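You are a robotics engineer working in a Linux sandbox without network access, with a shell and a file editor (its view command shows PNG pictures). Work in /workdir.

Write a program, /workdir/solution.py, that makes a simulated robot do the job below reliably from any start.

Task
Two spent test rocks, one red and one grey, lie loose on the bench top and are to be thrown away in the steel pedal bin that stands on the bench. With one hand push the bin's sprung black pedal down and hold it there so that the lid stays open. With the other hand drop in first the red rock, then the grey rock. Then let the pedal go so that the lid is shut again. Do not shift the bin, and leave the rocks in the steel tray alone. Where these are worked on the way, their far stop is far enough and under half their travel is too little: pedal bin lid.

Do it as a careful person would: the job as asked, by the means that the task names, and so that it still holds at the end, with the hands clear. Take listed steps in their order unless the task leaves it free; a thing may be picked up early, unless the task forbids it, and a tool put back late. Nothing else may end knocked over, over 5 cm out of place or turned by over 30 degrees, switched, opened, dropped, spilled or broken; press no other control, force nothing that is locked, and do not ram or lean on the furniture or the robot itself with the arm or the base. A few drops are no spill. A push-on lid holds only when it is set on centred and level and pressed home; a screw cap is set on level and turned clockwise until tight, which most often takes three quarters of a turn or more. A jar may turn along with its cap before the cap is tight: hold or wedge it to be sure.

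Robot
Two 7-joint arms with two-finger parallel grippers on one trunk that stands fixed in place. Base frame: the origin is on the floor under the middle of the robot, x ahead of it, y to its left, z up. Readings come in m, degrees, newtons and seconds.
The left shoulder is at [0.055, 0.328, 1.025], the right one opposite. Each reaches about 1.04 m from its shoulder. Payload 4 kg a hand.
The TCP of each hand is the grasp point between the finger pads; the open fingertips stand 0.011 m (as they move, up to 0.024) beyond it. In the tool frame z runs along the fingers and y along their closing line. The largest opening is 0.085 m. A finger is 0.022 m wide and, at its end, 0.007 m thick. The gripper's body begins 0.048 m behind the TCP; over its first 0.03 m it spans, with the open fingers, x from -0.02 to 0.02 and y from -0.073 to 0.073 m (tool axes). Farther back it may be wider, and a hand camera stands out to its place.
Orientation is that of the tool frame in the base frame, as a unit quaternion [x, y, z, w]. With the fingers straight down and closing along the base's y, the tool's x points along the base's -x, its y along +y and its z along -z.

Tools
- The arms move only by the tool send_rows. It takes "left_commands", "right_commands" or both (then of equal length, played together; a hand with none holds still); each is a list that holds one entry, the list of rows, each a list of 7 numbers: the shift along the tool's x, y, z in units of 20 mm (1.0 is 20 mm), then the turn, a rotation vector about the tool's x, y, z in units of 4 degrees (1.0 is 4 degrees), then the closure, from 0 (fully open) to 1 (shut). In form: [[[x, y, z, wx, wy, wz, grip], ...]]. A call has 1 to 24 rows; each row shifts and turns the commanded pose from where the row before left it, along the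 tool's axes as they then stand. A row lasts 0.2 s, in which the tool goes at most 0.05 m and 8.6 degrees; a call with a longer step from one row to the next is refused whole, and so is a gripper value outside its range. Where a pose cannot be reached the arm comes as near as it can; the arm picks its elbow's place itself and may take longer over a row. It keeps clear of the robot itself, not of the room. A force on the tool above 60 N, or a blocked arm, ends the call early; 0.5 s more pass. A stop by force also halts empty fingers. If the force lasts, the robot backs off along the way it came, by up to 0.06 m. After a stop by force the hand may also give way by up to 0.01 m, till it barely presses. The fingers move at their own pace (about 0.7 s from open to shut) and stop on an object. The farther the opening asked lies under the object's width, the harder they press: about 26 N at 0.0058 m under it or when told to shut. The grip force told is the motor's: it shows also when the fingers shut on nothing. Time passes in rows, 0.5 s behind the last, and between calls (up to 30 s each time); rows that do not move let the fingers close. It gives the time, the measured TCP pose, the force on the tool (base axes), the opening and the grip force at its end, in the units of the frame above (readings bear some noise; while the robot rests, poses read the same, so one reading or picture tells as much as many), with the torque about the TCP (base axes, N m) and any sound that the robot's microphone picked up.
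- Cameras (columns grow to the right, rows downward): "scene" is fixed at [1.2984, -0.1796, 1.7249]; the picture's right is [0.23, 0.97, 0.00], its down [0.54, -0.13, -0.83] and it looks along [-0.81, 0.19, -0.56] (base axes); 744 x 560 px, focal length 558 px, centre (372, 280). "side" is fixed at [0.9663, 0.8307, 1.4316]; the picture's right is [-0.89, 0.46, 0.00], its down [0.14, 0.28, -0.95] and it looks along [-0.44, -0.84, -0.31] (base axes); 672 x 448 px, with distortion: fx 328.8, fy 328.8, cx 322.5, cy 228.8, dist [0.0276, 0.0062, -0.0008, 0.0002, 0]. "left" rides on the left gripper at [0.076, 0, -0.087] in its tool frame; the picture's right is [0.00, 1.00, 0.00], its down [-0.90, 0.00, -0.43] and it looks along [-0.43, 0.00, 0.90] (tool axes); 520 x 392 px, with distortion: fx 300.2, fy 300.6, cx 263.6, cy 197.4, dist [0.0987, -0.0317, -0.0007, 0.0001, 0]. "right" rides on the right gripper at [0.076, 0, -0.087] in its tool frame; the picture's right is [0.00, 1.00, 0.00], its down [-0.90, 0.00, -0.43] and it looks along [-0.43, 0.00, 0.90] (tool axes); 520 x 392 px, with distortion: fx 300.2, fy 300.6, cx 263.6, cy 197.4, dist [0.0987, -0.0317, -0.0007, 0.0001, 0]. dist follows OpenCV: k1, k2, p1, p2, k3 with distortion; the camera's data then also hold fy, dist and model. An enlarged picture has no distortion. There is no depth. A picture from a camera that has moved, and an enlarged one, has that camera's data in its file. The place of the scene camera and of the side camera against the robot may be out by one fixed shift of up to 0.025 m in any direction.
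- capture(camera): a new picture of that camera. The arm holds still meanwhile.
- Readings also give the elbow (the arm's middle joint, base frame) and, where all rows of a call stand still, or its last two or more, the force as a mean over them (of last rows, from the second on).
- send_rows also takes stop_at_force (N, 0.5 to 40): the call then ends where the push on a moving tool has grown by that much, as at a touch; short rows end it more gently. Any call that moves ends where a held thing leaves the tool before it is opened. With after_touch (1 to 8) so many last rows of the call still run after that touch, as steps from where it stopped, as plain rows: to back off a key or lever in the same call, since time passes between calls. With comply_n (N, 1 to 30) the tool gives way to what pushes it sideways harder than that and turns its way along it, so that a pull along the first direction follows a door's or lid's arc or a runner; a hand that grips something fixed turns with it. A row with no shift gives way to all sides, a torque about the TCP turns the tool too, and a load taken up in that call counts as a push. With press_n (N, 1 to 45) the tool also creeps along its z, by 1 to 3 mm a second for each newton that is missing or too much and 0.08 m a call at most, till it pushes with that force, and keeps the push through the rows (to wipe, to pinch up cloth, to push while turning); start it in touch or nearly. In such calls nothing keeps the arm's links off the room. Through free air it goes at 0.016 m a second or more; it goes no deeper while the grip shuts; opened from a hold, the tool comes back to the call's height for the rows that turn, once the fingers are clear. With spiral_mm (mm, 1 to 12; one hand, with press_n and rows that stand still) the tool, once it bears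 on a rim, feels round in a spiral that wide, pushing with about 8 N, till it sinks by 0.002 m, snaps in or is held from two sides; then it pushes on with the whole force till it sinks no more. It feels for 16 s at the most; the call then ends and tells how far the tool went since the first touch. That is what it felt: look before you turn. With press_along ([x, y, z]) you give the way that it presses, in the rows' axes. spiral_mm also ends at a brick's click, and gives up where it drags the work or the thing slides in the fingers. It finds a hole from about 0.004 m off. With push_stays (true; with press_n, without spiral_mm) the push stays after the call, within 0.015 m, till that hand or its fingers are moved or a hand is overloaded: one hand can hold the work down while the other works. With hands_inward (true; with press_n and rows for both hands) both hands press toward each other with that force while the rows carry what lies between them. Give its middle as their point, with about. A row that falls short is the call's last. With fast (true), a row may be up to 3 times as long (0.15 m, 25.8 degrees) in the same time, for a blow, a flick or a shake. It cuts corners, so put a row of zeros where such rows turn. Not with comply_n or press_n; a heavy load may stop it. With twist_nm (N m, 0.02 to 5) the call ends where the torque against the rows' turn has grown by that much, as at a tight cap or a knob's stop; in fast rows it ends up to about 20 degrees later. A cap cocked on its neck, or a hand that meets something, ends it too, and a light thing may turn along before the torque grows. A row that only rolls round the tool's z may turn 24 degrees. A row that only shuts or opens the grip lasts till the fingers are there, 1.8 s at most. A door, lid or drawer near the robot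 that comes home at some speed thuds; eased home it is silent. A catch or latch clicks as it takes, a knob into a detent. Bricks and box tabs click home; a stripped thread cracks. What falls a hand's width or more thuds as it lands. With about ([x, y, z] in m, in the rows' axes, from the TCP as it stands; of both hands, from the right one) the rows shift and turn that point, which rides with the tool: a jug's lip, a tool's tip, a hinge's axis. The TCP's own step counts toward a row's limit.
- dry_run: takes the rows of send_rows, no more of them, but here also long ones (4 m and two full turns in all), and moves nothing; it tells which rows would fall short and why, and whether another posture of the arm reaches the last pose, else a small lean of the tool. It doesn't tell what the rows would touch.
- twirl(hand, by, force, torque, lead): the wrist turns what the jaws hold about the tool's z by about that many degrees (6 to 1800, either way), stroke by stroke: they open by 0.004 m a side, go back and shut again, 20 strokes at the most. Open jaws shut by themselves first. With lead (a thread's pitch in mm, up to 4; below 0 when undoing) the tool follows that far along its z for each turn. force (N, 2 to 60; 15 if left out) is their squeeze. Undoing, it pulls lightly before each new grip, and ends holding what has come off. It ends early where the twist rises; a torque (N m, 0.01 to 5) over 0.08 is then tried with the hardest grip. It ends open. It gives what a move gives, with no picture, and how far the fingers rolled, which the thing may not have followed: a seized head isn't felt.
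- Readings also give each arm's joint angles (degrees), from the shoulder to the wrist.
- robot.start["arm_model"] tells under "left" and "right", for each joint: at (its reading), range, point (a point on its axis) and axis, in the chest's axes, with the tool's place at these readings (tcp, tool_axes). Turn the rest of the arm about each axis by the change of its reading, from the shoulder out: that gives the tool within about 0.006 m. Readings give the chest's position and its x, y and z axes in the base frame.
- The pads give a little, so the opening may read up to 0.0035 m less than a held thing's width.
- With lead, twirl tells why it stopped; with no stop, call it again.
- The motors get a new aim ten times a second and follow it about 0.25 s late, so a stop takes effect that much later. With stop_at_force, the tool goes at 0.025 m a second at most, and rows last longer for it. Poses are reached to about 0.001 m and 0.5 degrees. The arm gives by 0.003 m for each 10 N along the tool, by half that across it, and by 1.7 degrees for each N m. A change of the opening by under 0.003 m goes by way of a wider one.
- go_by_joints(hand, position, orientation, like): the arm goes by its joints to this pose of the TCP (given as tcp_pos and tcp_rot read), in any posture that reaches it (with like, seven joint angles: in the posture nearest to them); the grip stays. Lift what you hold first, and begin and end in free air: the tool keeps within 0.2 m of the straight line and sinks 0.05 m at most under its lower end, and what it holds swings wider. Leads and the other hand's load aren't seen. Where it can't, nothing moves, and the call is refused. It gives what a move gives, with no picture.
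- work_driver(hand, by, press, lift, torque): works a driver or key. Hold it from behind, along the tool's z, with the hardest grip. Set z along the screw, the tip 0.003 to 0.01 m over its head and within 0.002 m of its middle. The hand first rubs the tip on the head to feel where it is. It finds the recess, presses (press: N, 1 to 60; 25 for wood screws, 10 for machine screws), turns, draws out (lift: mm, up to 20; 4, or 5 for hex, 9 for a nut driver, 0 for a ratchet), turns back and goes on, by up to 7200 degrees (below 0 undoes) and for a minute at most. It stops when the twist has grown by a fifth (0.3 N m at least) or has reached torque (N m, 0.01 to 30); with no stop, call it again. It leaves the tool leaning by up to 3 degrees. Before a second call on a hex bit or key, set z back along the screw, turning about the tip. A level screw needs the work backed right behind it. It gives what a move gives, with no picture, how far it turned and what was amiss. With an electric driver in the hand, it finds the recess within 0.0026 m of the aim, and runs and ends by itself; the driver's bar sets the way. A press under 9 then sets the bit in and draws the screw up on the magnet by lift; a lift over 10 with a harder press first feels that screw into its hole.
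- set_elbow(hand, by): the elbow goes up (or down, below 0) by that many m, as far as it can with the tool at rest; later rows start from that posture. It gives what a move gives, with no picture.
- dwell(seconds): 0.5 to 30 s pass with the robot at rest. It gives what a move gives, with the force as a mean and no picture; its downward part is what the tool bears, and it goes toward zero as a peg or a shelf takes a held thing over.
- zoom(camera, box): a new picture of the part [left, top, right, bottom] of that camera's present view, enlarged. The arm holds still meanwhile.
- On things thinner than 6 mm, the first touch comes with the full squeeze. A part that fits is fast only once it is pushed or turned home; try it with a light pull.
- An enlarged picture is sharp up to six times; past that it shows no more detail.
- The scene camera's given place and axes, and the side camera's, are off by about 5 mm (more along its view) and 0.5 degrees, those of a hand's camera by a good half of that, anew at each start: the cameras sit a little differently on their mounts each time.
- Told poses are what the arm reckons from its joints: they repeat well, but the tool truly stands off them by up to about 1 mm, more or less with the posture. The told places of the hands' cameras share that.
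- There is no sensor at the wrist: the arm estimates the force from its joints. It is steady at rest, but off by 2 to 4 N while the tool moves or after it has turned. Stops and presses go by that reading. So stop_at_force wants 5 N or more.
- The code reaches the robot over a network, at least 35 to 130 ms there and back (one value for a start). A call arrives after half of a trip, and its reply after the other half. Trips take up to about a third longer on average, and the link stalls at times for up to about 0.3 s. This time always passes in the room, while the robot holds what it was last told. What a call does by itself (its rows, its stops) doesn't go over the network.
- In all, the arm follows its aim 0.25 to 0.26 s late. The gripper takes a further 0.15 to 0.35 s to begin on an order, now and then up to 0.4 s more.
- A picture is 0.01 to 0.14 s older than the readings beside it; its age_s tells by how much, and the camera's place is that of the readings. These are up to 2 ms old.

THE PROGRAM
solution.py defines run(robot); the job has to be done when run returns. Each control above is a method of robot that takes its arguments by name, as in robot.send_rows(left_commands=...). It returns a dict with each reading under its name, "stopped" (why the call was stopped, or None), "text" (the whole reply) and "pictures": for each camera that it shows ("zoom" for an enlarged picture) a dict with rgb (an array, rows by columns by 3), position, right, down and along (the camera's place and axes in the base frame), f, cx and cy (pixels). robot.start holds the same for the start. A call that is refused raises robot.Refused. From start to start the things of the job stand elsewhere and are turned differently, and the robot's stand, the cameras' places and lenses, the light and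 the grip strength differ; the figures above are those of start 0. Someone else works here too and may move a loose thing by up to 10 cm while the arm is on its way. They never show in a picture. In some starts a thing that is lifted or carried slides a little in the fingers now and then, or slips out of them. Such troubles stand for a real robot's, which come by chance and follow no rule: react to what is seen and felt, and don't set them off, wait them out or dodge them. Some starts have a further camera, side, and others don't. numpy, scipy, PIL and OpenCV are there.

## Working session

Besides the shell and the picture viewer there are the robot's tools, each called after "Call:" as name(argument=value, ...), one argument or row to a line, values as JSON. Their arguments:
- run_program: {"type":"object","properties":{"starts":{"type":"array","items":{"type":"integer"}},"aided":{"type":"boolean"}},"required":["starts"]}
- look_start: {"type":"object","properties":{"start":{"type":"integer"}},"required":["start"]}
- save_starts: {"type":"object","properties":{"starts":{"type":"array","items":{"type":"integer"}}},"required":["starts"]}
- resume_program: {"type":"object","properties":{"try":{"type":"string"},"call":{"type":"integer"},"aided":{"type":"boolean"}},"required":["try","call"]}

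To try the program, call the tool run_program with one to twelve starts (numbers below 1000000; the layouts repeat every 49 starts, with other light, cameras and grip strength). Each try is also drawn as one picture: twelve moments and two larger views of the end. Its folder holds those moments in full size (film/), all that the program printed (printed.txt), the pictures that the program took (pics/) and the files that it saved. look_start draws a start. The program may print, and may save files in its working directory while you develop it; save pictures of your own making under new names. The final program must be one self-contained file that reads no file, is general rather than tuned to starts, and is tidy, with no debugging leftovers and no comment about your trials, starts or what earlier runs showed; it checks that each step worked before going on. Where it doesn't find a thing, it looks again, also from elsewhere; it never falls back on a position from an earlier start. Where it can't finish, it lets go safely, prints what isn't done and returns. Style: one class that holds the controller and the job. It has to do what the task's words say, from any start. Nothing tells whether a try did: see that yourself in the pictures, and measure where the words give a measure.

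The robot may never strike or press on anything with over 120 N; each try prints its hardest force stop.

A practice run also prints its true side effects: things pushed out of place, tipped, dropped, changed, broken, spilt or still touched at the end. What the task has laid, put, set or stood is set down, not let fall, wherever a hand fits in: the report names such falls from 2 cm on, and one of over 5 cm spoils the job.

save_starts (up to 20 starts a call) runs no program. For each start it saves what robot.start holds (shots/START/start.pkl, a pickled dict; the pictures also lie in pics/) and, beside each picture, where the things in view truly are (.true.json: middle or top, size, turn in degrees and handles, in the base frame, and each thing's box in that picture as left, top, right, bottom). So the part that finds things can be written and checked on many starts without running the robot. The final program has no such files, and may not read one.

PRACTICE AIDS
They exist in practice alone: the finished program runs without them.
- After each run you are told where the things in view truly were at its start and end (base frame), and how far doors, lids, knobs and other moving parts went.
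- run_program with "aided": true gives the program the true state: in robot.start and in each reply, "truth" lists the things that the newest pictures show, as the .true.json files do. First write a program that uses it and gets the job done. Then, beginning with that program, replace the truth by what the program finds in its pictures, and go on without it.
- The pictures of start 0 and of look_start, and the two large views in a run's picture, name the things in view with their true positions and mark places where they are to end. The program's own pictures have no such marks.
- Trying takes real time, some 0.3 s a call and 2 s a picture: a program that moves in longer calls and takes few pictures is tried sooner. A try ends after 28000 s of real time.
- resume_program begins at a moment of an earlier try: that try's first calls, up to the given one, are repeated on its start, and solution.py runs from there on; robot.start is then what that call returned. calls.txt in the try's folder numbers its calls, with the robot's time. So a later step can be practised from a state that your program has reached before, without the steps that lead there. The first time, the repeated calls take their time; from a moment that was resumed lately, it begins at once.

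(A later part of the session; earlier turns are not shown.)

View /workdir/dev/m1.png

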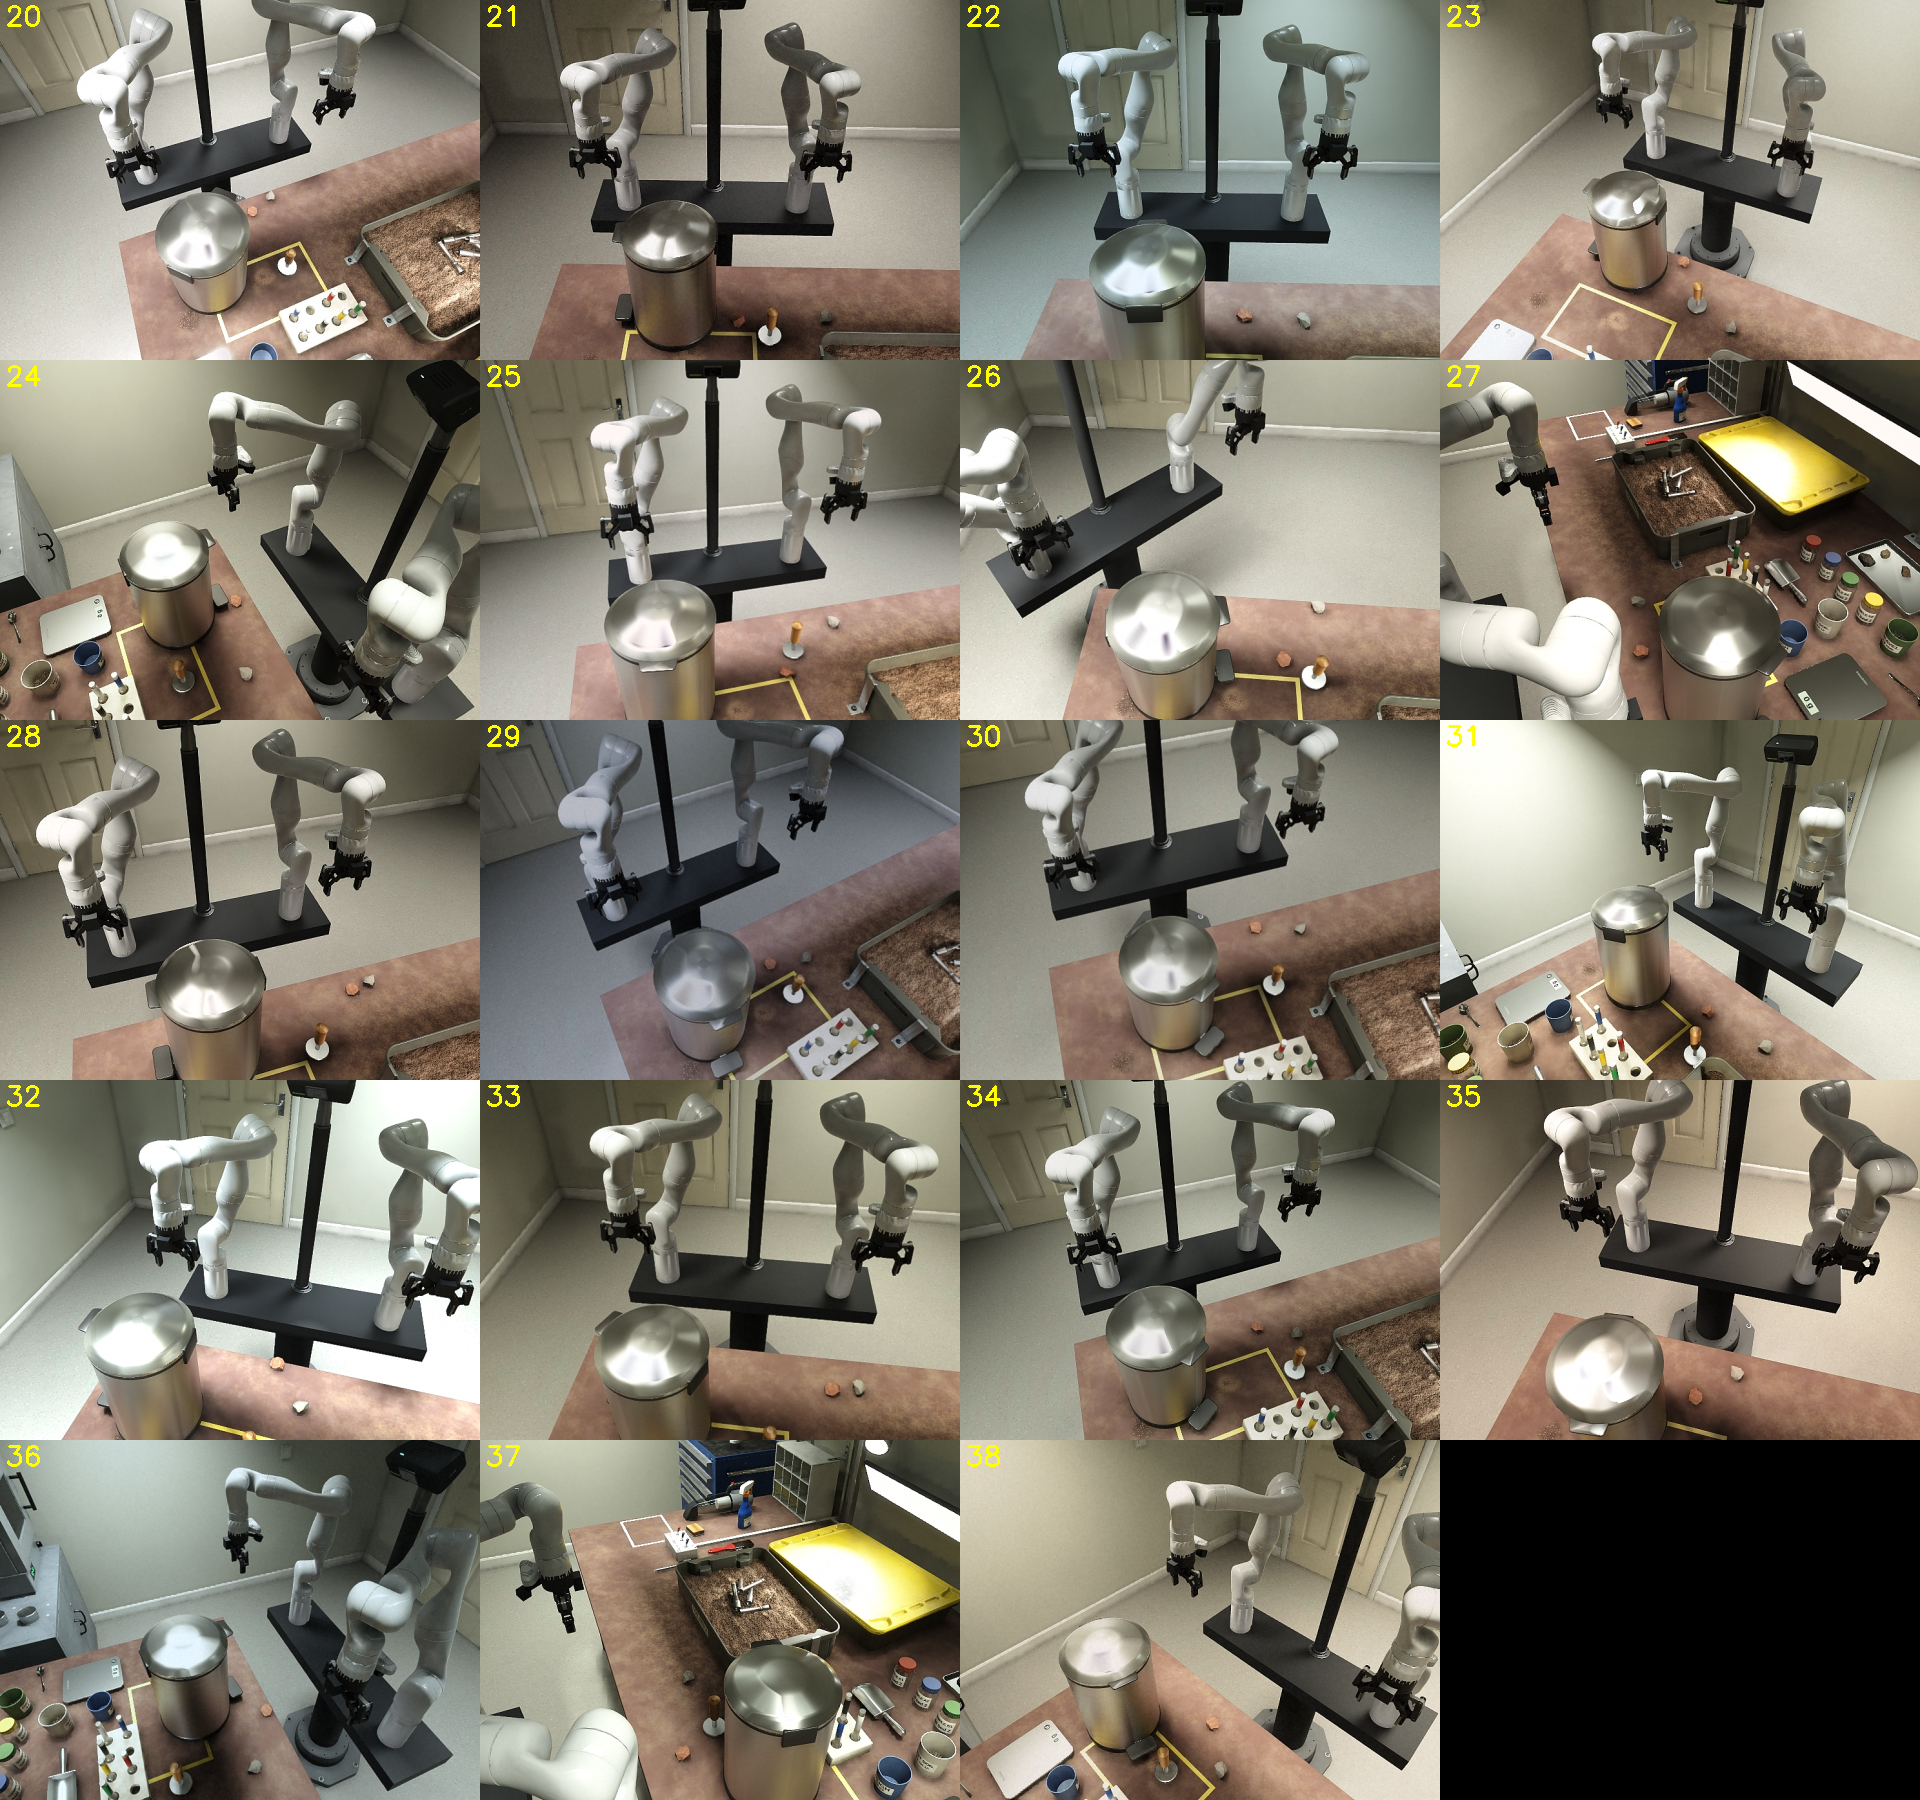

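```bash
cd /workdir; cat > dev/kin.py <<'E'
import numpy as np
from scipy.spatial.transform import Rotation as Rot
class Arm:
    def __init__(s,start,hand):
        m=start['arm_model'][hand]
        C=np.array(start['chest axes']).T; o=np.array(start['chest position'])
        s.at=np.radians(m['at']); s.lim=np.radians(m['range'])
        s.p=np.array(m['point'])@C.T+o; s.a=np.array(m['axis'])@C.T; s.a/=np.linalg.norm(s.a,axis=1)[:,None]
        s.tcp=C@np.array(m['tcp'])+o; s.R=Rot.from_matrix(C@np.array(m['tool_axes']).T).as_matrix()
    def fk(s,q):
        R=np.eye(3);t=np.zeros(3);P=[];A=[]
        for i in range(7):
            P.append(R@s.p[i]+t);A.append(R@s.a[i])
            r=Rot.from_rotvec(s.a[i]*(q[i]-s.at[i])).as_matrix()
            t=t+R@(s.p[i]-r@s.p[i]);R=R@r
        return R@s.tcp+t,R@s.R,np.array(P),np.array(A)
    def ik(s,p,Rt,q):
        q=q.copy()
        for _ in range(200):
            x,R,P,A=s.fk(q)
            e=np.r_[p-x,0.3*Rot.from_matrix(Rt@R.T).as_rotvec()]
            if np.linalg.norm(e)<1e-5: break
            J=np.vstack([np.cross(A,x-P).T,0.3*A.T])
            d=J.T@np.linalg.solve(J@J.T+1e-3*np.eye(6),e)
            q=np.clip(q+d*min(1,0.2/np.abs(d).max()),s.lim[:,0],s.lim[:,1])
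        return q,np.linalg.norm(e)
E
cat > solution.py <<'E'
import numpy as np, time
from scipy.spatial.transform import Rotation as Rot
E
sed 1,2d dev/kin.py >> solution.py
cat >> solution.py <<'E'
def frame(z,x):
    z=np.array(z,float);z/=np.linalg.norm(z);x=np.array(x,float);x=x-z*(x@z);x/=np.linalg.norm(x)
    return np.c_[x,np.cross(z,x),z]
def run(robot):
    st=robot.start
    print(st.get('truth'))
    arms={h:Arm(st,h) for h in('left','right')}
    last=[st]
    def go(h,p,R,seed=None):
        q0=np.radians(last[0][h+'_joint angles'])
        q,e=arms[h].ik(np.array(p),R,q0 if seed is None else seed)
        try:
            r=robot.go_by_joints(hand=h,position=list(map(float,p)),orientation=Rot.from_matrix(R).as_quat().tolist(),like=np.degrees(q).tolist())
        except robot.Refused as ex:
            print('refused',ex);return
        last[0]=r
        qq=np.radians(r[h+'_joint angles'])
        print('GO',h,p,'ikerr',round(e,4),'asked',np.degrees(q).round(1),'got',r[h+'_joint angles'],'t',r['t'],'pos',r[h+'_tcp_pos'],'fk',arms[h].fk(qq)[0].round(4),r['stopped'])
        return r
    robot.zoom(camera='side',box=[180,180,340,350])
    robot.zoom(camera='side',box=[400,80,540,290])
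    robot.zoom(camera='scene',box=[440,70,580,270])
    r=go('right',[0.40,-0.30,1.35],frame([0.3,0.1,-1],[-1,0,0]))
    print(r['text'])
    r=go('right',[0.62,-0.19,1.40],frame([-0.2,0,-1],[-1,0,0]))
    r=robot.capture(camera='right'); print(r['text'],list(r))
    q0=np.radians(last[0]['right_joint angles']); q0[2]+=0.5
    r=go('right',[0.62,-0.19,1.40],frame([-0.2,0,-1],[-1,0,0]),q0)
    r=go('left',[0.45,0.25,1.05],frame([0,-1,0],[0,0,1]))
    r=robot.capture(camera='left')
    r=go('right',[0.45,-0.15,1.25],frame([0,0,-1],[-1,0,0]))
    r=go('right',[0.40,-0.15,1.1],frame([0,0,-1],[-1,0,0]))
    r=robot.capture(camera='left')
    r=go('left',[0.45,0.3,1.1],frame([0,0,-1],[-1,0,0]))
    # pedal
    c=np.array([0.708,-0.168]);u=np.array([np.cos(np.radians(192)),np.sin(np.radians(192)),0])
    z=-u*np.sin(0.5)+np.array([0,0,-np.cos(0.5)])
    R=frame(z,u)
    tip=np.array([0.708,-0.168,0.819])+0.157*u
    r=go('right',tip-z*0.024+[0,0,0.1]+u*0.05,R)
    r=robot.capture(camera='right')
    r=robot.send_rows(right_commands=[[[0,0,0,0,0,0,1]]*6]); print(r['text'],list(r['pictures'])); last[0]=r
    r=go('right',tip-z*0.024+[0,0,0.02],R)
    r=robot.capture(camera='right')
    for i in range(14):
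        d=R.T@np.array([0,0,-0.004])/0.02
        r=robot.send_rows(right_commands=[[list(d)+[0,0,0,1],[0,0,0,0,0,0,1],[0,0,0,0,0,0,1]]])
        print(r['t'],r['right_tcp_pos'],r['right_ft_force'],r['right_joint angles'],r['stopped'],[(t['name'],t['now']) for t in r.get('truth',[]) if 'now' in t] if isinstance(r.get('truth'),list) else r.get('truth'))
        last[0]=r
        if r['right_ft_force'][2]>35 or r['stopped']:break
    robot.zoom(camera='side',box=[160,80,400,350])
    robot.capture(camera='scene')
    r=go('left',[0.55,0.15,1.3],frame([0.3,-1,-0.3],[0,0,1]))
    r=robot.capture(camera='left');print(r['text'])
    r=robot.send_rows(right_commands=[[list(R.T@np.array([0,0,0.004])/0.02)+[0,0,0,1]]*12]);print(r['text'])
E
```

```text
(no output)
```

Call:
run_program(
  starts=[0],
  aided=true,
)

```text
start 0: the program ran to its end; ended at 76 s after 37 calls; force stops 0; side effects: none; picture: runs/003_start0/film.png
truly, at the start (base frame, m): pedal bin lid middle [0.707, -0.168, 1.138], turned to -0.0 degrees (shut 0.0, open 94.0); test rock middle [0.442, 0.249, 0.789], turned 36.0 degrees; pedal bin middle [0.708, -0.168, 0.947], turned -78.0 degrees; test rock middle [0.618, 0.338, 0.789], turned 29.0 degrees; pedal middle [0.561, -0.199, 0.814], turned to -0.0 degrees (shut 0.0, open 6.0)
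truly, at the end (base frame, m): pedal bin lid middle [0.707, -0.168, 1.138], turned to -0.0 degrees (shut 0.0, open 94.0); test rock middle [0.442, 0.249, 0.789], turned 36.0 degrees; pedal bin middle [0.708, -0.168, 0.947], turned -78.0 degrees; test rock middle [0.618, 0.338, 0.789], turned 29.0 degrees; pedal middle [0.561, -0.199, 0.814], turned to -0.0 degrees (shut 0.0, open 6.0); sleeved rod middle [0.91, -0.02, 0.855], turned 60.0 degrees; bench scale tare button middle [0.924, -0.385, 0.794], slid to -0.0 (shut 0.0, open 0.002); weighing cup middle [0.98, -0.16, 0.815], turned -90.0 degrees
truly, parts that move: pedal bin lid turns from 0 (shut) to 94 (open) degrees: -0 at the start, -0 to 68.3 on the way, -0 at the end; pedal turns from 0 (shut) to 6 (open) degrees: -0 at the start, -0 to 6.5 on the way, -0 at the end; bench scale tare button slides from 0 (shut) to 2 (open) mm: -0 at the start, -0 to -0 on the way, -0 at the end
ne [('pedal bin lid', 4.8), ('pedal', 0.5), ('bench scale tare button', -0.0)]
58.9 [0.543, -0.203, 0.8394] [-4.0, -1.5, 13.7] [21.9, 29.6, 8.2, 123.8, -135.5, 3.1, -49.0] None [('pedal bin lid', 13.4), ('pedal', 1.3), ('bench scale tare button', -0.0)]
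60.1 [0.5432, -0.2029, 0.8344] [-3.2, -1.6, 11.4] [23.0, 30.4, 9.7, 124.0, -135.7, 4.3, -48.9] None [('pedal bin lid', 24.7), ('pedal', 2.4), ('bench scale tare button', -0.0)]
61.3 [0.5433, -0.2028, 0.8297] [-3.2, -1.8, 10.3] [24.0, 31.1, 11.0, 124.2, -136.1, 5.4, -48.8] None [('pedal bin lid', 35.3), ('pedal', 3.4), ('bench scale tare button', -0.0)]
62.5 [0.5434, -0.2027, 0.8253] [-3.1, -2.0, 8.9] [24.7, 31.9, 12.1, 124.4, -136.5, 6.4, -48.6] None [('pedal bin lid', 45.6), ('pedal', 4.3), ('bench scale tare button', -0.0)]
63.7 [0.5438, -0.2026, 0.82] [-2.7, -2.1, 6.6] [25.7, 32.8, 13.4, 124.5, -137.0, 7.6, -48.4] None [('pedal bin lid', 58.2), ('pedal', 5.5), ('bench scale tare button', -0.0)]
64.9 [0.544, -0.2026, 0.8163] [0.6, -1.4, 4.9] [26.5, 33.5, 14.6, 124.8, -137.4, 8.9, -48.2] None [('pedal bin lid', 67.2), ('pedal', 6.4), ('bench scale tare button', -0.0)]
66.1 [0.5441, -0.2026, 0.8156] [-1.7, -2.1, 12.2] [26.9, 33.6, 15.2, 124.9, -137.6, 9.4, -48.1] None [('pedal bin lid', 68.2), ('pedal', 6.5), ('bench scale tare button', -0.0)]
67.3 [0.544, -0.2026, 0.8155] [-4.1, -2.6, 19.7] [27.3, 33.8, 15.8, 125.1, -137.8, 9.9, -48.0] None [('pedal bin lid', 68.3), ('pedal', 6.5), ('bench scale tare button', -0.0)]
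GO left [0.55, 0.15, 1.3] ikerr 0.0 asked [  8.4  15.5  31.2  84.5  98.7 -93.8 -80.8] got [8.0, 15.5, 30.7, 84.7, 98.7, -93.7, -80.5] t 72.5 pos [0.5497, 0.1502, 1.3003] fk [0.5499 0.1502 1.2995] None
taken
t: 75.6
left_tcp_pos: [0.5501, 0.1499, 1.3]
left_tcp_rot: [0.639, -0.477, 0.484, 0.359]
left_ft_force: [5.1, -0.9, -0.3]
left_wrist_torque: [-0.39, 0.45, -0.69]
left_gripper_width: 0.0853
left_grip_force: 0.0
left_joint angles: [8.0, 15.5, 30.7, 84.7, 98.7, -93.6, -80.5]
left_elbow: [0.1746, 0.3197, 1.4288]
right_tcp_pos: [0.5435, -0.2034, 0.8525]
right_tcp_rot: [-0.1, 0.963, 0.026, 0.247]
right_ft_force: [-0.3, -0.8, -2.3]
right_wrist_torque: [-0.03, -0.08, -0.14]
right_gripper_width: 0.0
right_grip_force: 21.0
right_joint angles: [17.1, 27.7, 1.9, 122.8, -133.6, -1.2, -49.9]
right_elbow: [0.2491, -0.278, 1.397]
right joints allow a turn about the tool's z of: [160.0, -260.0]
chest position: [-0.0, -0.0001, 1.0247]
chest axes: [[1.0, 0.0, 0.0], [0.0, 1.0, 0.0], [0.0, 0.0, 1.0]]
heard: thud
```

```bash
cd /workdir/runs/003_start0; ls . pics film; cut -c1-330 printed.txt | grep -v "^left_\|^chest" | head -90; cat calls.txt | cut -c1-150 | head -24
```

```text
.:
calls.txt
film
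film.png
pics
printed.txt
solution.py

film:
00_0s.png
01_18s.png
02_33s.png
03_41s.png
04_48s.png
05_54s.png
06_54s.png
07_59s.png
08_65s.png
09_68s.png
10_73s.png
11_76s.png

pics:
000_left.json
000_left.png
000_right.json
000_right.png
000_scene.json
000_scene.png
000_side.json
000_side.png
001_zoom.json
001_zoom.png
002_zoom.json
002_zoom.png
003_zoom.json
003_zoom.png
006_right.json
006_right.png
010_left.json
010_left.png
014_left.json
014_left.png
018_right.json
018_right.png
022_right.json
022_right.png
040_zoom.json
040_zoom.png
041_scene.json
041_scene.png
043_left.json
043_left.png
[{'name': 'pedal bin lid', 'centre': [0.707, -0.168, 1.138], 'handles': [[0.574, -0.196, 1.126]], 'moves': 'turns', 'axis': [-0.21, 0.98, 0.0], 'pivot': [0.83, -0.142, 1.124], 'now': -0.0, 'shut_open': [0.0, 94.0]}, {'name': 'test rock', 'centre': [0.442, 0.249, 0.789], 'size': [0.048, 0.045, 0.028], 'yaw': 36.0, 'tilt': 4, 'foo
GO right [0.4, -0.3, 1.35] ikerr 0.0001 asked [-118.1   -9.9  -89.3   47.9  -25.4  117.  -167.8] got [-117.7, -9.9, -88.6, 48.1, -25.5, 116.9, -167.5] t 3.1 pos [0.3998, -0.3005, 1.3502] fk [ 0.3997 -0.3014  1.3498] None
t: 3.1
right_tcp_pos: [0.3998, -0.3005, 1.3502]
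right_tcp_rot: [0.006, 0.988, 0.05, 0.145]
right_ft_force: [-0.9, 0.6, -1.0]
right_wrist_torque: [-0.22, -0.23, -0.24]
right_gripper_width: 0.0853
right_grip_force: 0.1
right_joint angles: [-117.7, -9.9, -88.6, 48.1, -25.5, 116.9, -167.5]
right_elbow: [0.0859, -0.255, 1.438]
refused it found no way there; nothing moved
taken ['stopped', 'text', 'taken', 'truth', 'pictures']
refused it found no way there; nothing moved
GO left [0.45, 0.25, 1.05] ikerr 0.179 asked [-175.   -53.  -139.1  103.1  -66.1  117.  -175. ] got [-64.0, 61.2, -56.4, 104.3, 140.5, -71.2, -51.7] t 18.1 pos [0.4502, 0.2497, 1.05] fk [0.4504 0.2499 1.0503] None
GO right [0.45, -0.15, 1.25] ikerr 0.0623 asked [-129.9  -29.9 -106.1   40.7  -35.2  117.  -175. ] got [10.2, 22.9, -31.3, 42.2, -166.8, -117.2, -33.2] t 33.0 pos [0.45, -0.1498, 1.2499] fk [ 0.4496 -0.1498  1.2497] None
GO right [0.4, -0.15, 1.1] ikerr 0.0 asked [   1.9   12.3  -32.9   84.8 -173.3  -84.9  -34.8] got [1.7, 12.3, -33.0, 84.7, -173.3, -85.0, -34.8] t 35.7 pos [0.4, -0.1507, 1.1001] fk [ 0.4006 -0.151   1.1003] None
GO left [0.45, 0.3, 1.1] ikerr 0.002 asked [ 24.9  10.9  25.9  85.2 175.  -85.    0.9] got [24.3, 10.9, 25.3, 85.1, 175.3, -85.1, 1.0] t 40.9 pos [0.4498, 0.3005, 1.1001] fk [0.4503 0.3007 1.1001] None
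GO right [ 0.49426867 -0.21343     0.94006198] ikerr 0.0 asked [  -3.1   12.8  -22.9  124.  -152.7  -17.3  -30.2] got [-5.2, 13.1, -25.6, 123.8, -150.4, -17.9, -32.6] t 45.1 pos [0.494, -0.2137, 0.9403] fk [ 0.4942 -0.2131  0.9406] None
t: 48.2
right_tcp_pos: [0.4944, -0.2137, 0.9403]
right_tcp_rot: [-0.099, 0.964, 0.025, 0.247]
right_ft_force: [-0.9, -0.6, -1.1]
right_mean force: [-1.0, -0.77, -0.97]
right_wrist_torque: [-0.02, -0.17, -0.26]
right_gripper_width: 0.0
right_grip_force: 20.3
right_joint angles: [-5.1, 13.1, -25.4, 123.9, -150.2, -17.8, -32.8]
right_elbow: [0.1523, -0.3439, 1.435]
right joints allow a turn about the tool's z of: [160.0, -250.0]
GO right [ 0.54317605 -0.20303441  0.86006198] ikerr 0.0 asked [  14.6   26.7   -1.5  122.2 -134.5   -3.5  -48.6] got [14.6, 26.7, -1.5, 122.2, -135.5, -3.5, -47.7] t 50.0 pos [0.5432, -0.2029, 0.8599] fk [ 0.5433 -0.2031  0.8603] None
51.4 [0.5426, -0.2027, 0.8557] [0.0, 0.2, -1.5] [16.3, 27.2, 0.6, 122.6, -135.3, -2.2, -48.2] None [('pedal bin lid', -0.0), ('pedal', -0.0), ('bench scale tare button', -0.0)]
52.6 [0.5435, -0.2028, 0.852] [-0.8, 0.1, -1.0] [17.2, 27.8, 2.0, 122.7, -135.1, -1.2, -48.4] None [('pedal bin lid', -0.0), ('pedal', -0.0), ('bench scale tare button', -0.0)]
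53.8 [0.543, -0.2031, 0.8484] [-1.2, 0.2, -1.4] [18.3, 28.2, 3.4, 123.0, -135.1, -0.2, -48.7] None [('pedal bin lid', -0.0), ('pedal', -0.0), ('bench scale tare button', -0.0)]
55.0 [0.5431, -0.203, 0.8451] [-2.1, 0.6, 1.4] [19.2, 28.7, 4.6, 123.2, -135.1, 0.7, -48.8] None [('pedal bin lid', -0.0), ('pedal', 0.0), ('bench scale tare button', -0.0)]
56.3 [0.5431, -0.203, 0.845] [-3.3, -1.2, 8.9] [20.1, 28.7, 5.7, 123.4, -135.2, 1.3, -48.9] None [('pedal bin lid', -0.0), ('pedal', 0.0), ('bench scale tare button', -0.0)]
57.5 [0.5433, -0.2028, 0.8431] [-3.7, -1.6, 13.9] [20.9, 29.1, 6.9, 123.6, -135.3, 2.1, -49.0] None [('pedal bin lid', 4.8), ('pedal', 0.5), ('bench scale tare button', -0.0)]
58.9 [0.543, -0.203, 0.8394] [-4.0, -1.5, 13.7] [21.9, 29.6, 8.2, 123.8, -135.5, 3.1, -49.0] None [('pedal bin lid', 13.4), ('pedal', 1.3), ('bench scale tare button', -0.0)]
60.1 [0.5432, -0.2029, 0.8344] [-3.2, -1.6, 11.4] [23.0, 30.4, 9.7, 124.0, -135.7, 4.3, -48.9] None [('pedal bin lid', 24.7), ('pedal', 2.4), ('bench scale tare button', -0.0)]
61.3 [0.5433, -0.2028, 0.8297] [-3.2, -1.8, 10.3] [24.0, 31.1, 11.0, 124.2, -136.1, 5.4, -48.8] None [('pedal bin lid', 35.3), ('pedal', 3.4), ('bench scale tare button', -0.0)]
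62.5 [0.5434, -0.2027, 0.8253] [-3.1, -2.0, 8.9] [24.7, 31.9, 12.1, 124.4, -136.5, 6.4, -48.6] None [('pedal bin lid', 45.6), ('pedal', 4.3), ('bench scale tare button', -0.0)]
63.7 [0.5438, -0.2026, 0.82] [-2.7, -2.1, 6.6] [25.7, 32.8, 13.4, 124.5, -137.0, 7.6, -48.4] None [('pedal bin lid', 58.2), ('pedal', 5.5), ('bench scale tare button', -0.0)]
64.9 [0.544, -0.2026, 0.8163] [0.6, -1.4, 4.9] [26.5, 33.5, 14.6, 124.8, -137.4, 8.9, -48.2] None [('pedal bin lid', 67.2), ('pedal', 6.4), ('bench scale tare button', -0.0)]
66.1 [0.5441, -0.2026, 0.8156] [-1.7, -2.1, 12.2] [26.9, 33.6, 15.2, 124.9, -137.6, 9.4, -48.1] None [('pedal bin lid', 68.2), ('pedal', 6.5), ('bench scale tare button', -0.0)]
67.3 [0.544, -0.2026, 0.8155] [-4.1, -2.6, 19.7] [27.3, 33.8, 15.8, 125.1, -137.8, 9.9, -48.0] None [('pedal bin lid', 68.3), ('pedal', 6.5), ('bench scale tare button', -0.0)]
GO left [0.55, 0.15, 1.3] ikerr 0.0 asked [  8.4  15.5  31.2  84.5  98.7 -93.8 -80.8] got [8.0, 15.5, 30.7, 84.7, 98.7, -93.7, -80.5] t 72.5 pos [0.5497, 0.1502, 1.3003] fk [0.5499 0.1502 1.2995] None
taken
t: 75.6
right_tcp_pos: [0.5435, -0.2034, 0.8525]
right_tcp_rot: [-0.1, 0.963, 0.026, 0.247]
right_ft_force: [-0.3, -0.8, -2.3]
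right_wrist_torque: [-0.03, -0.08, -0.14]
right_gripper_width: 0.0
right_grip_force: 21.0
right_joint angles: [17.1, 27.7, 1.9, 122.8, -133.6, -1.2, -49.9]
right_elbow: [0.2491, -0.278, 1.397]
right joints allow a turn about the tool's z of: [160.0, -260.0]
heard: thud
1 0.1 s zoom
2 0.2 s zoom
3 0.4 s zoom
4 3.1 s go_by_joints
5 3.4 s capture
6 18.1 s go_by_joints
7 18.2 s capture
8 33.0 s go_by_joints
9 35.7 s go_by_joints
10 35.9 s capture
11 40.9 s go_by_joints
12 45.1 s go_by_joints
13 45.2 s capture
14 48.2 s send_rows
15 50.0 s go_by_joints
16 50.1 s capture
17 51.4 s send_rows
18 52.6 s send_rows
19 53.8 s send_rows
20 55.0 s send_rows
21 56.3 s send_rows
22 57.5 s send_rows
23 58.9 s send_rows
24 60.1 s send_rows
```

View /workdir/runs/003_start0/film.png

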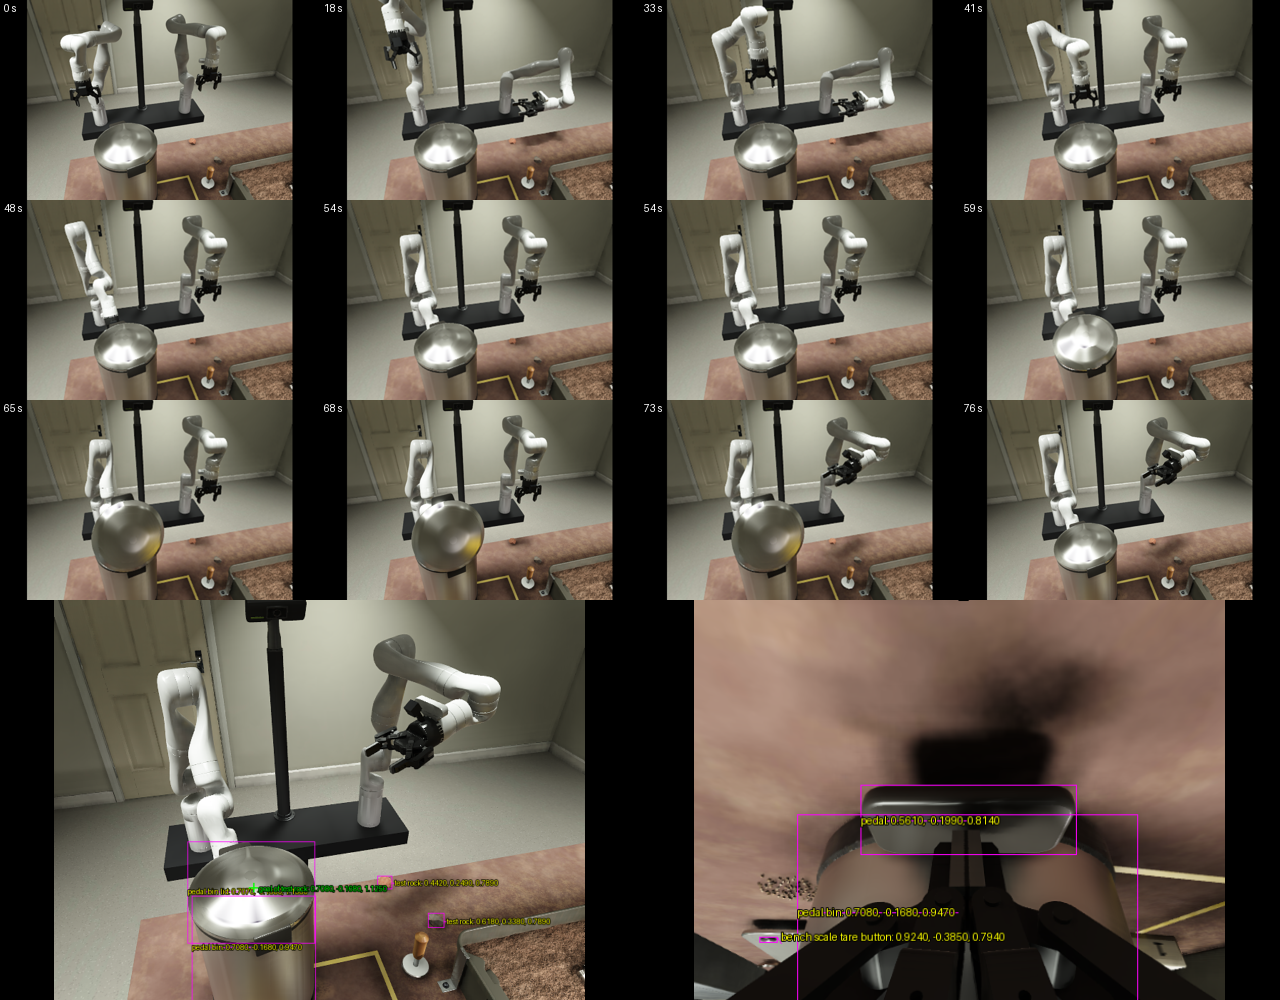

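```bash
cd /workdir/runs/003_start0/pics; python3 -c "
import cv2,numpy as np
fs=['001_zoom','002_zoom','003_zoom','040_zoom','006_right','010_left','014_left','018_right','022_right','043_left']
ims=[cv2.imread(f+'.png') for f in fs]
print([i.shape for i in ims])
def fit(i,h): return cv2.resize(i,(int(i.shape[1]*h/i.shape[0]),h))
a=np.hstack([fit(i,560) for i in ims[:4]]);cv2.imwrite('/workdir/dev/a.png',a)
b=np.vstack([np.hstack(ims[4:7]),np.hstack(ims[7:10])]);cv2.imwrite('/workdir/dev/b.png',b)
"; cat 001_zoom.json 014_left.json
```

```text
[(448, 672, 3), (448, 672, 3), (560, 744, 3), (448, 672, 3), (392, 520, 3), (392, 520, 3), (392, 520, 3), (392, 520, 3), (392, 520, 3), (392, 520, 3)]
{"position": [0.9663, 0.8307, 1.4316], "right": [-0.8885, 0.4588, 0.0], "down": [0.1436, 0.2781, -0.9498], "along": [-0.4357, -0.8439, -0.313], "f": 868.9, "cx": 500.1, "cy": 128.6, "age_s": 0.1}{"position": [0.4492, 0.3362, 1.1271], "right": [-1.0, -0.0035, 0.002], "down": [-0.0033, 0.4343, -0.9008], "along": [0.0023, -0.9008, -0.4343], "f": 300.2, "cx": 263.6, "cy": 197.4, "fy": 300.6, "dist": [0.0987, -0.0317, -0.0007, 0.0001, 0], "model": "radial", "age_s": 0.027}
```

View /workdir/dev/a.png

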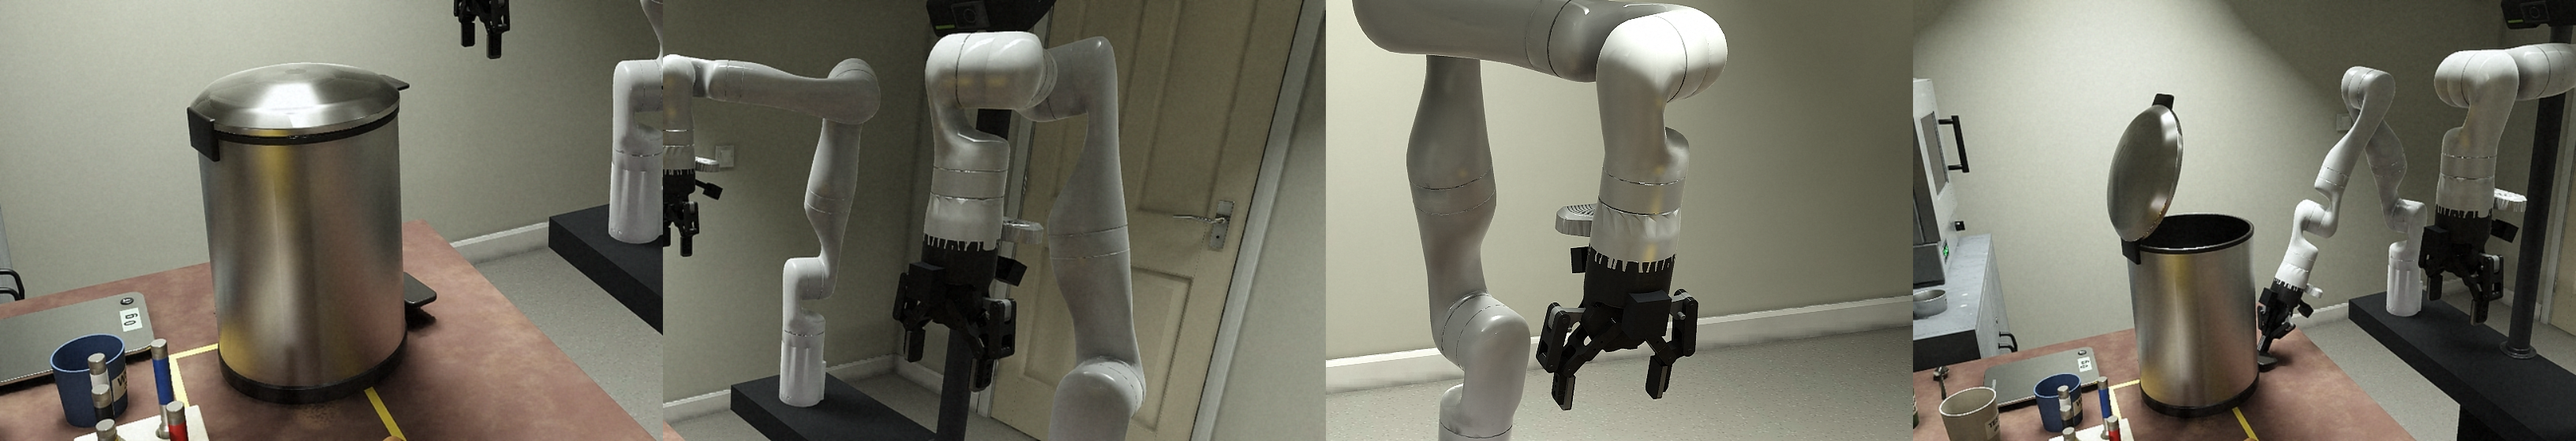

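View /workdir/dev/b.png

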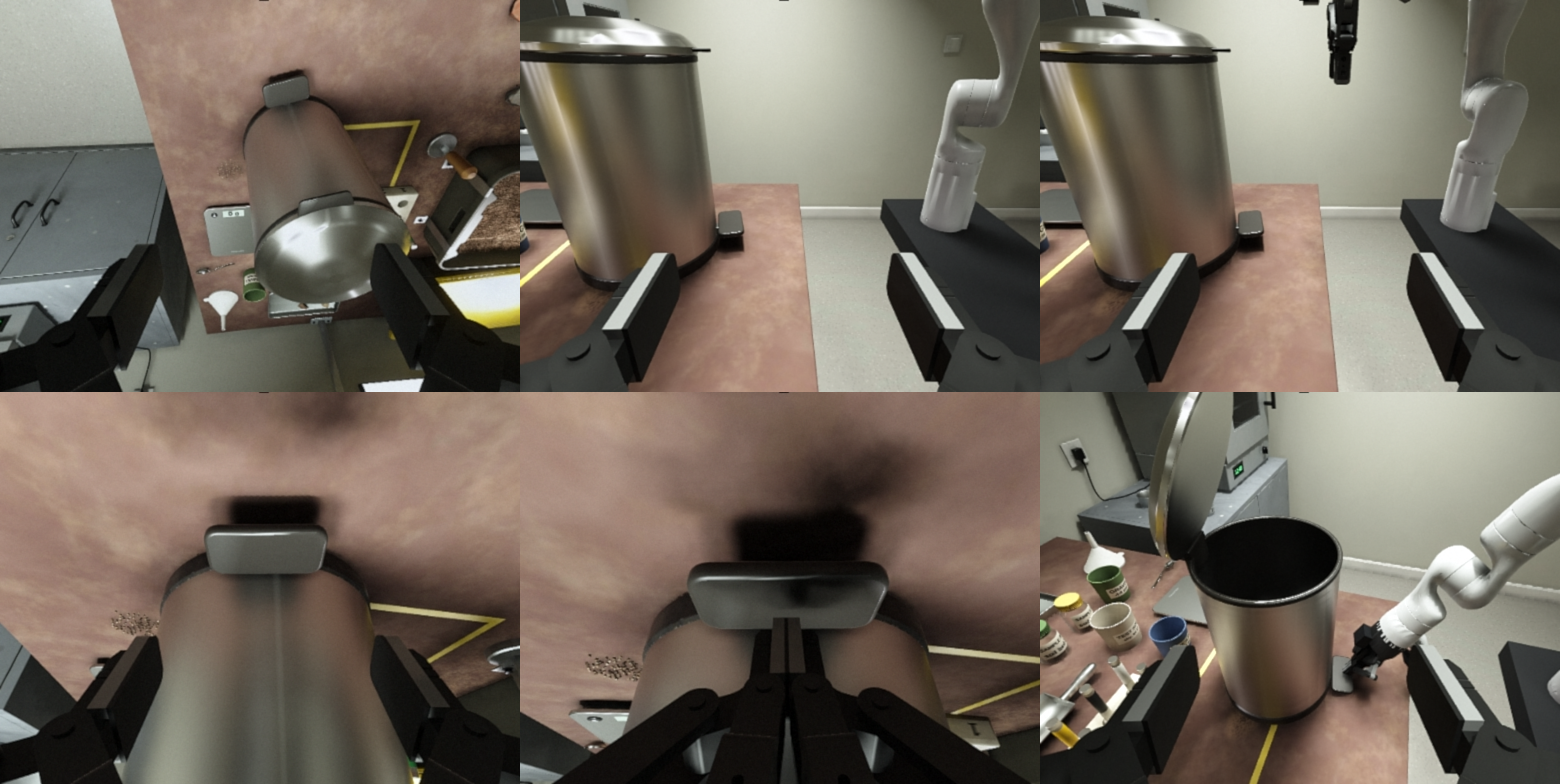

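```bash
cd /workdir; cat > dev/kin.py <<'E'
import numpy as np
from scipy.spatial.transform import Rotation as Rot
def skew(a): return np.array([[0,-a[2],a[1]],[a[2],0,-a[0]],[-a[1],a[0],0]])
class Arm:
    def __init__(s,start,hand):
        m=start['arm_model'][hand]
        C=np.array(start['chest axes']).T; o=np.array(start['chest position'])
        s.at=np.radians(m['at']); s.lim=np.radians(m['range'])
        s.p=np.array(m['point'])@C.T+o; s.a=np.array(m['axis'])@C.T; s.a/=np.linalg.norm(s.a,axis=1)[:,None]
        s.tcp=C@np.array(m['tcp'])+o; s.R=Rot.from_matrix(C@np.array(m['tool_axes']).T).as_matrix()
        s.K=[skew(a) for a in s.a]
    def fk(s,q):
        q=np.atleast_2d(q);n=len(q)
        R=np.broadcast_to(np.eye(3),(n,3,3));t=np.zeros((n,3));P=[];A=[]
        for i in range(7):
            p=R@s.p[i]+t
            P.append(p);A.append(R@s.a[i])
            d=(q[:,i]-s.at[i])[:,None,None]
            R=R@(np.eye(3)+np.sin(d)*s.K[i]+(1-np.cos(d))*(s.K[i]@s.K[i]))
            t=p-R@s.p[i]
        return R@s.tcp+t,R@s.R,np.stack(P,1),np.stack(A,1)
    def ik(s,p,Rt,q,it=60):
        q=np.atleast_2d(q).copy()
        for _ in range(it):
            x,R,P,A=s.fk(q)
            e=np.c_[p-x,0.3*Rot.from_matrix(Rt@R.transpose(0,2,1)).as_rotvec()]
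            J=np.concatenate([np.cross(A,x[:,None]-P),0.3*A],2)
            d=(J@np.linalg.solve(J.transpose(0,2,1)@J+1e-3*np.eye(6),e[...,None]))[...,0]
            q=np.clip(q+d*np.minimum(1,0.4/(np.abs(d).max(1,keepdims=True)+1e-9)),s.lim[:,0]+.05,s.lim[:,1]-.05)
        return q,np.linalg.norm(e,axis=1)
    def best(s,p,R,q0):
        q,e=s.ik(np.array(p),R,q0+np.random.randn(200,7)*np.linspace(0,1.5,200)[:,None])
        c=np.linalg.norm(q-q0,axis=1)+1e4*np.maximum(e-1e-3,0)+5*np.maximum(0,1.2-s.fk(q)[2][:,3,2])
        return q[c.argmin()],e[c.argmin()]
def frame(z,x):
    z=np.array(z,float);z/=np.linalg.norm(z);x=np.array(x,float);x=x-z*(x@z);x/=np.linalg.norm(x)
    return np.c_[x,np.cross(z,x),z]
E
cp dev/kin.py solution.py
cat >> solution.py <<'E'
import pickle
def run(robot):
    st=robot.start
    arms={h:Arm(st,h) for h in('left','right')}
    last=[st];log=[]
    def go(h,p,R):
        q0=np.radians(last[0][h+'_joint angles'])
        q,e=arms[h].best(p,R,q0)
        try:
            r=robot.go_by_joints(hand=h,position=list(map(float,p)),orientation=Rot.from_matrix(R).as_quat().tolist(),like=np.degrees(q).tolist())
        except robot.Refused as ex:
            print('refused',ex,e);return
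        last[0]=r
        print('GO',h,np.round(p,2),'err',round(e,4),'dq',np.degrees(np.abs(q-q0).max()).round(),'miss',(np.array(r[h+'_joint angles'])-np.degrees(q)).round(1),'t',r['t'],r['stopped'])
        return r
    def zoom(cam,pt,half,name):
        c=st['pictures'][cam];d=np.array(pt)-c['position'];z=d@c['along']
        u=c['cx']+c['f']*(d@c['right'])/z;v=c['cy']+c['f']*(d@c['down'])/z;h=half*c['f']/z
        r=robot.zoom(camera=cam,box=[int(u-h),int(v-.75*h),int(u+h),int(v+.75*h)])
        log.append((name,r['pictures']['zoom'],last[0]))
    def cap(cam,name):
        r=robot.capture(camera=cam);log.append((name,r['pictures'][cam],last[0]))
    c=st['pictures']['scene']
    mid=np.array([0.52,0.14,1.36]);v=mid-c['position'];v/=np.linalg.norm(v)
    z=np.cross(v,[0,0,1.]);z/=np.linalg.norm(z)
    if z[1]>0:z=-z
    up=np.cross(z,v);up*=np.sign(up[2])
    for g in(0,1):
        if g: last[0]=robot.send_rows(left_commands=[[[0,0,0,0,0,0,1]]*3])
        for name,x in ((('xup',up),('xview',-v)) if g==0 else (('xview',-v),('xup',up))):
            go('left',mid+z*0.15,frame(z,x))
            zoom('scene',mid,0.25,f'{name}{g}')
    last[0]=robot.send_rows(left_commands=[[[0,0,0,0,0,0,0]]*3])
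    cap('scene','scene');cap('side','side')
    go('left',[0.5,0.3,1.3],frame([0.4,0,-1],[-1,0,0]));cap('left','l1')
    go('left',[0.7,0.1,1.38],frame([0.6,-0.2,-1],[1,0,0]));cap('left','l2')
    go('left',[0.6,0.35,1.3],frame([0.5,0,-1],[1,0,0]));cap('left','l3')
    go('right',[0.5,-0.3,1.35],frame([0.5,0,-1],[-1,0,0]));cap('right','r1')
    go('right',[0.76,-0.19,1.38],frame([0.7,0,-1],[1,0,0]));cap('right','r2')
    go('right',[0.8,-0.42,1.25],frame([0.7,0,-1],[1,0,0]));cap('right','r3')
    cap('scene','scene');cap('side','side')
    for d in([0,0,0],[0,0,0],[0.2,0,0],[-0.2,0,0],[0,0,-.2],[0,0,.2]):
        q0=np.radians(last[0]['right_joint angles'])
        r=robot.send_rows(right_commands=[[d+[0,0,0,0]]*20]);last[0]=r
        q1=np.radians(r['right_joint angles']);p,R,_,_=arms['right'].fk(q1)
        print(d,np.degrees(q1-q0).round(1),'minnorm',np.degrees(arms['right'].ik(p[0],R[0],q0)[0][0]-q0).round(1))
    pickle.dump((st,log),open('calib.pkl','wb'))
E
```

```text
(no output)
```

Call:
run_program(
  starts=[0],
)

```text
start 0: the program ran to its end; ended at 73 s after 32 calls; force stops 0; side effects: none; picture: runs/004_start0/film.png
truly, at the start (base frame, m): pedal bin lid middle [0.707, -0.168, 1.138], turned to -0.0 degrees (shut 0.0, open 94.0); test rock middle [0.442, 0.249, 0.789], turned 36.0 degrees; pedal bin middle [0.708, -0.168, 0.947], turned -78.0 degrees; test rock middle [0.618, 0.338, 0.789], turned 29.0 degrees; pedal middle [0.561, -0.199, 0.814], turned to -0.0 degrees (shut 0.0, open 6.0)
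truly, at the end (base frame, m): pedal bin lid middle [0.707, -0.168, 1.138], turned to -0.0 degrees (shut 0.0, open 94.0); test rock middle [0.442, 0.249, 0.789], turned 36.0 degrees; pedal bin middle [0.708, -0.168, 0.947], turned -78.0 degrees; test rock middle [0.618, 0.338, 0.789], turned 29.0 degrees
truly, parts that move: pedal bin lid turns from 0 (shut) to 94 (open) degrees: -0 at the start, -0 to -0 on the way, -0 at the end; pedal turns from 0 (shut) to 6 (open) degrees: -0 at the start, -0 to -0 on the way, -0 at the end
GO left [0.46 0.   1.36] err 0.0 dq 173.0 miss [ 0.7 -1.2  3.1  0.1 -2.6 -1.5  1. ] t 9.6 None
GO left [0.46 0.   1.36] err 0.0 dq 87.0 miss [ 1.8 -1.5  4.9  0.1 -3.2 -1.9  1. ] t 14.9 None
GO left [0.46 0.   1.36] err 0.0 dq 0.0 miss [ 0.  -0.   0.   0.  -0.1  0.2 -0.1] t 18.2 None
GO left [0.46 0.   1.36] err 0.0 dq 87.0 miss [ 1.4 -1.7  4.6  0.2 -3.5 -1.9  1.6] t 23.6 None
GO left [0.5 0.3 1.3] err 0.0 dq 106.0 miss [ 1.3 -1.9  5.8  0.5 -3.9 -1.   2.6] t 31.7 None
refused it found no way there; nothing moved 0.13833766041956358
GO left [0.6  0.35 1.3 ] err 0.0 dq 172.0 miss [ 0.1 -1.8  5.6  0.3 -4.9 -2.   1.1] t 41.6 None
GO right [ 0.5  -0.3   1.35] err 0.0 dq 44.0 miss [-1.1 -1.   1.5 -0.7 -2.1  1.3  0.8] t 44.5 None
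refused it found no way there; nothing moved 0.09895262176825359
refused it found no way there; nothing moved 0.024543576351091913
[0, 0, 0] [ 0.2  0.   0.1  0.1  0.  -0.1  0. ] minnorm [ 0.2  0.   0.1  0.1  0.  -0.1 -0. ]
[0, 0, 0] [0. 0. 0. 0. 0. 0. 0.] minnorm [0. 0. 0. 0. 0. 0. 0.]
[0.2, 0, 0] [37.  -0.2 31.3 21.1  6.7 -7.8  5. ] minnorm [41.4  2.  30.3 21.1 10.6 -9.7  1.9]
[-0.2, 0, 0] [-36.6   0.3 -31.2 -20.7  -6.4   7.5  -5. ] minnorm [-36.7   2.3 -36.9 -20.7  -1.7   5.8  -7.1]
[0, 0, -0.2] [-31.9   7.9 -58.8 -20.9  23.6   9.6 -14.8] minnorm [-23.5   6.2 -37.2 -20.9  12.    6.2 -11.4]
[0, 0, 0.2] [ 18.    3.6  12.   24.1   4.8 -19.5   1.1] minnorm [ 21.3   2.9  17.4  24.    2.8 -19.2   3.4]
```

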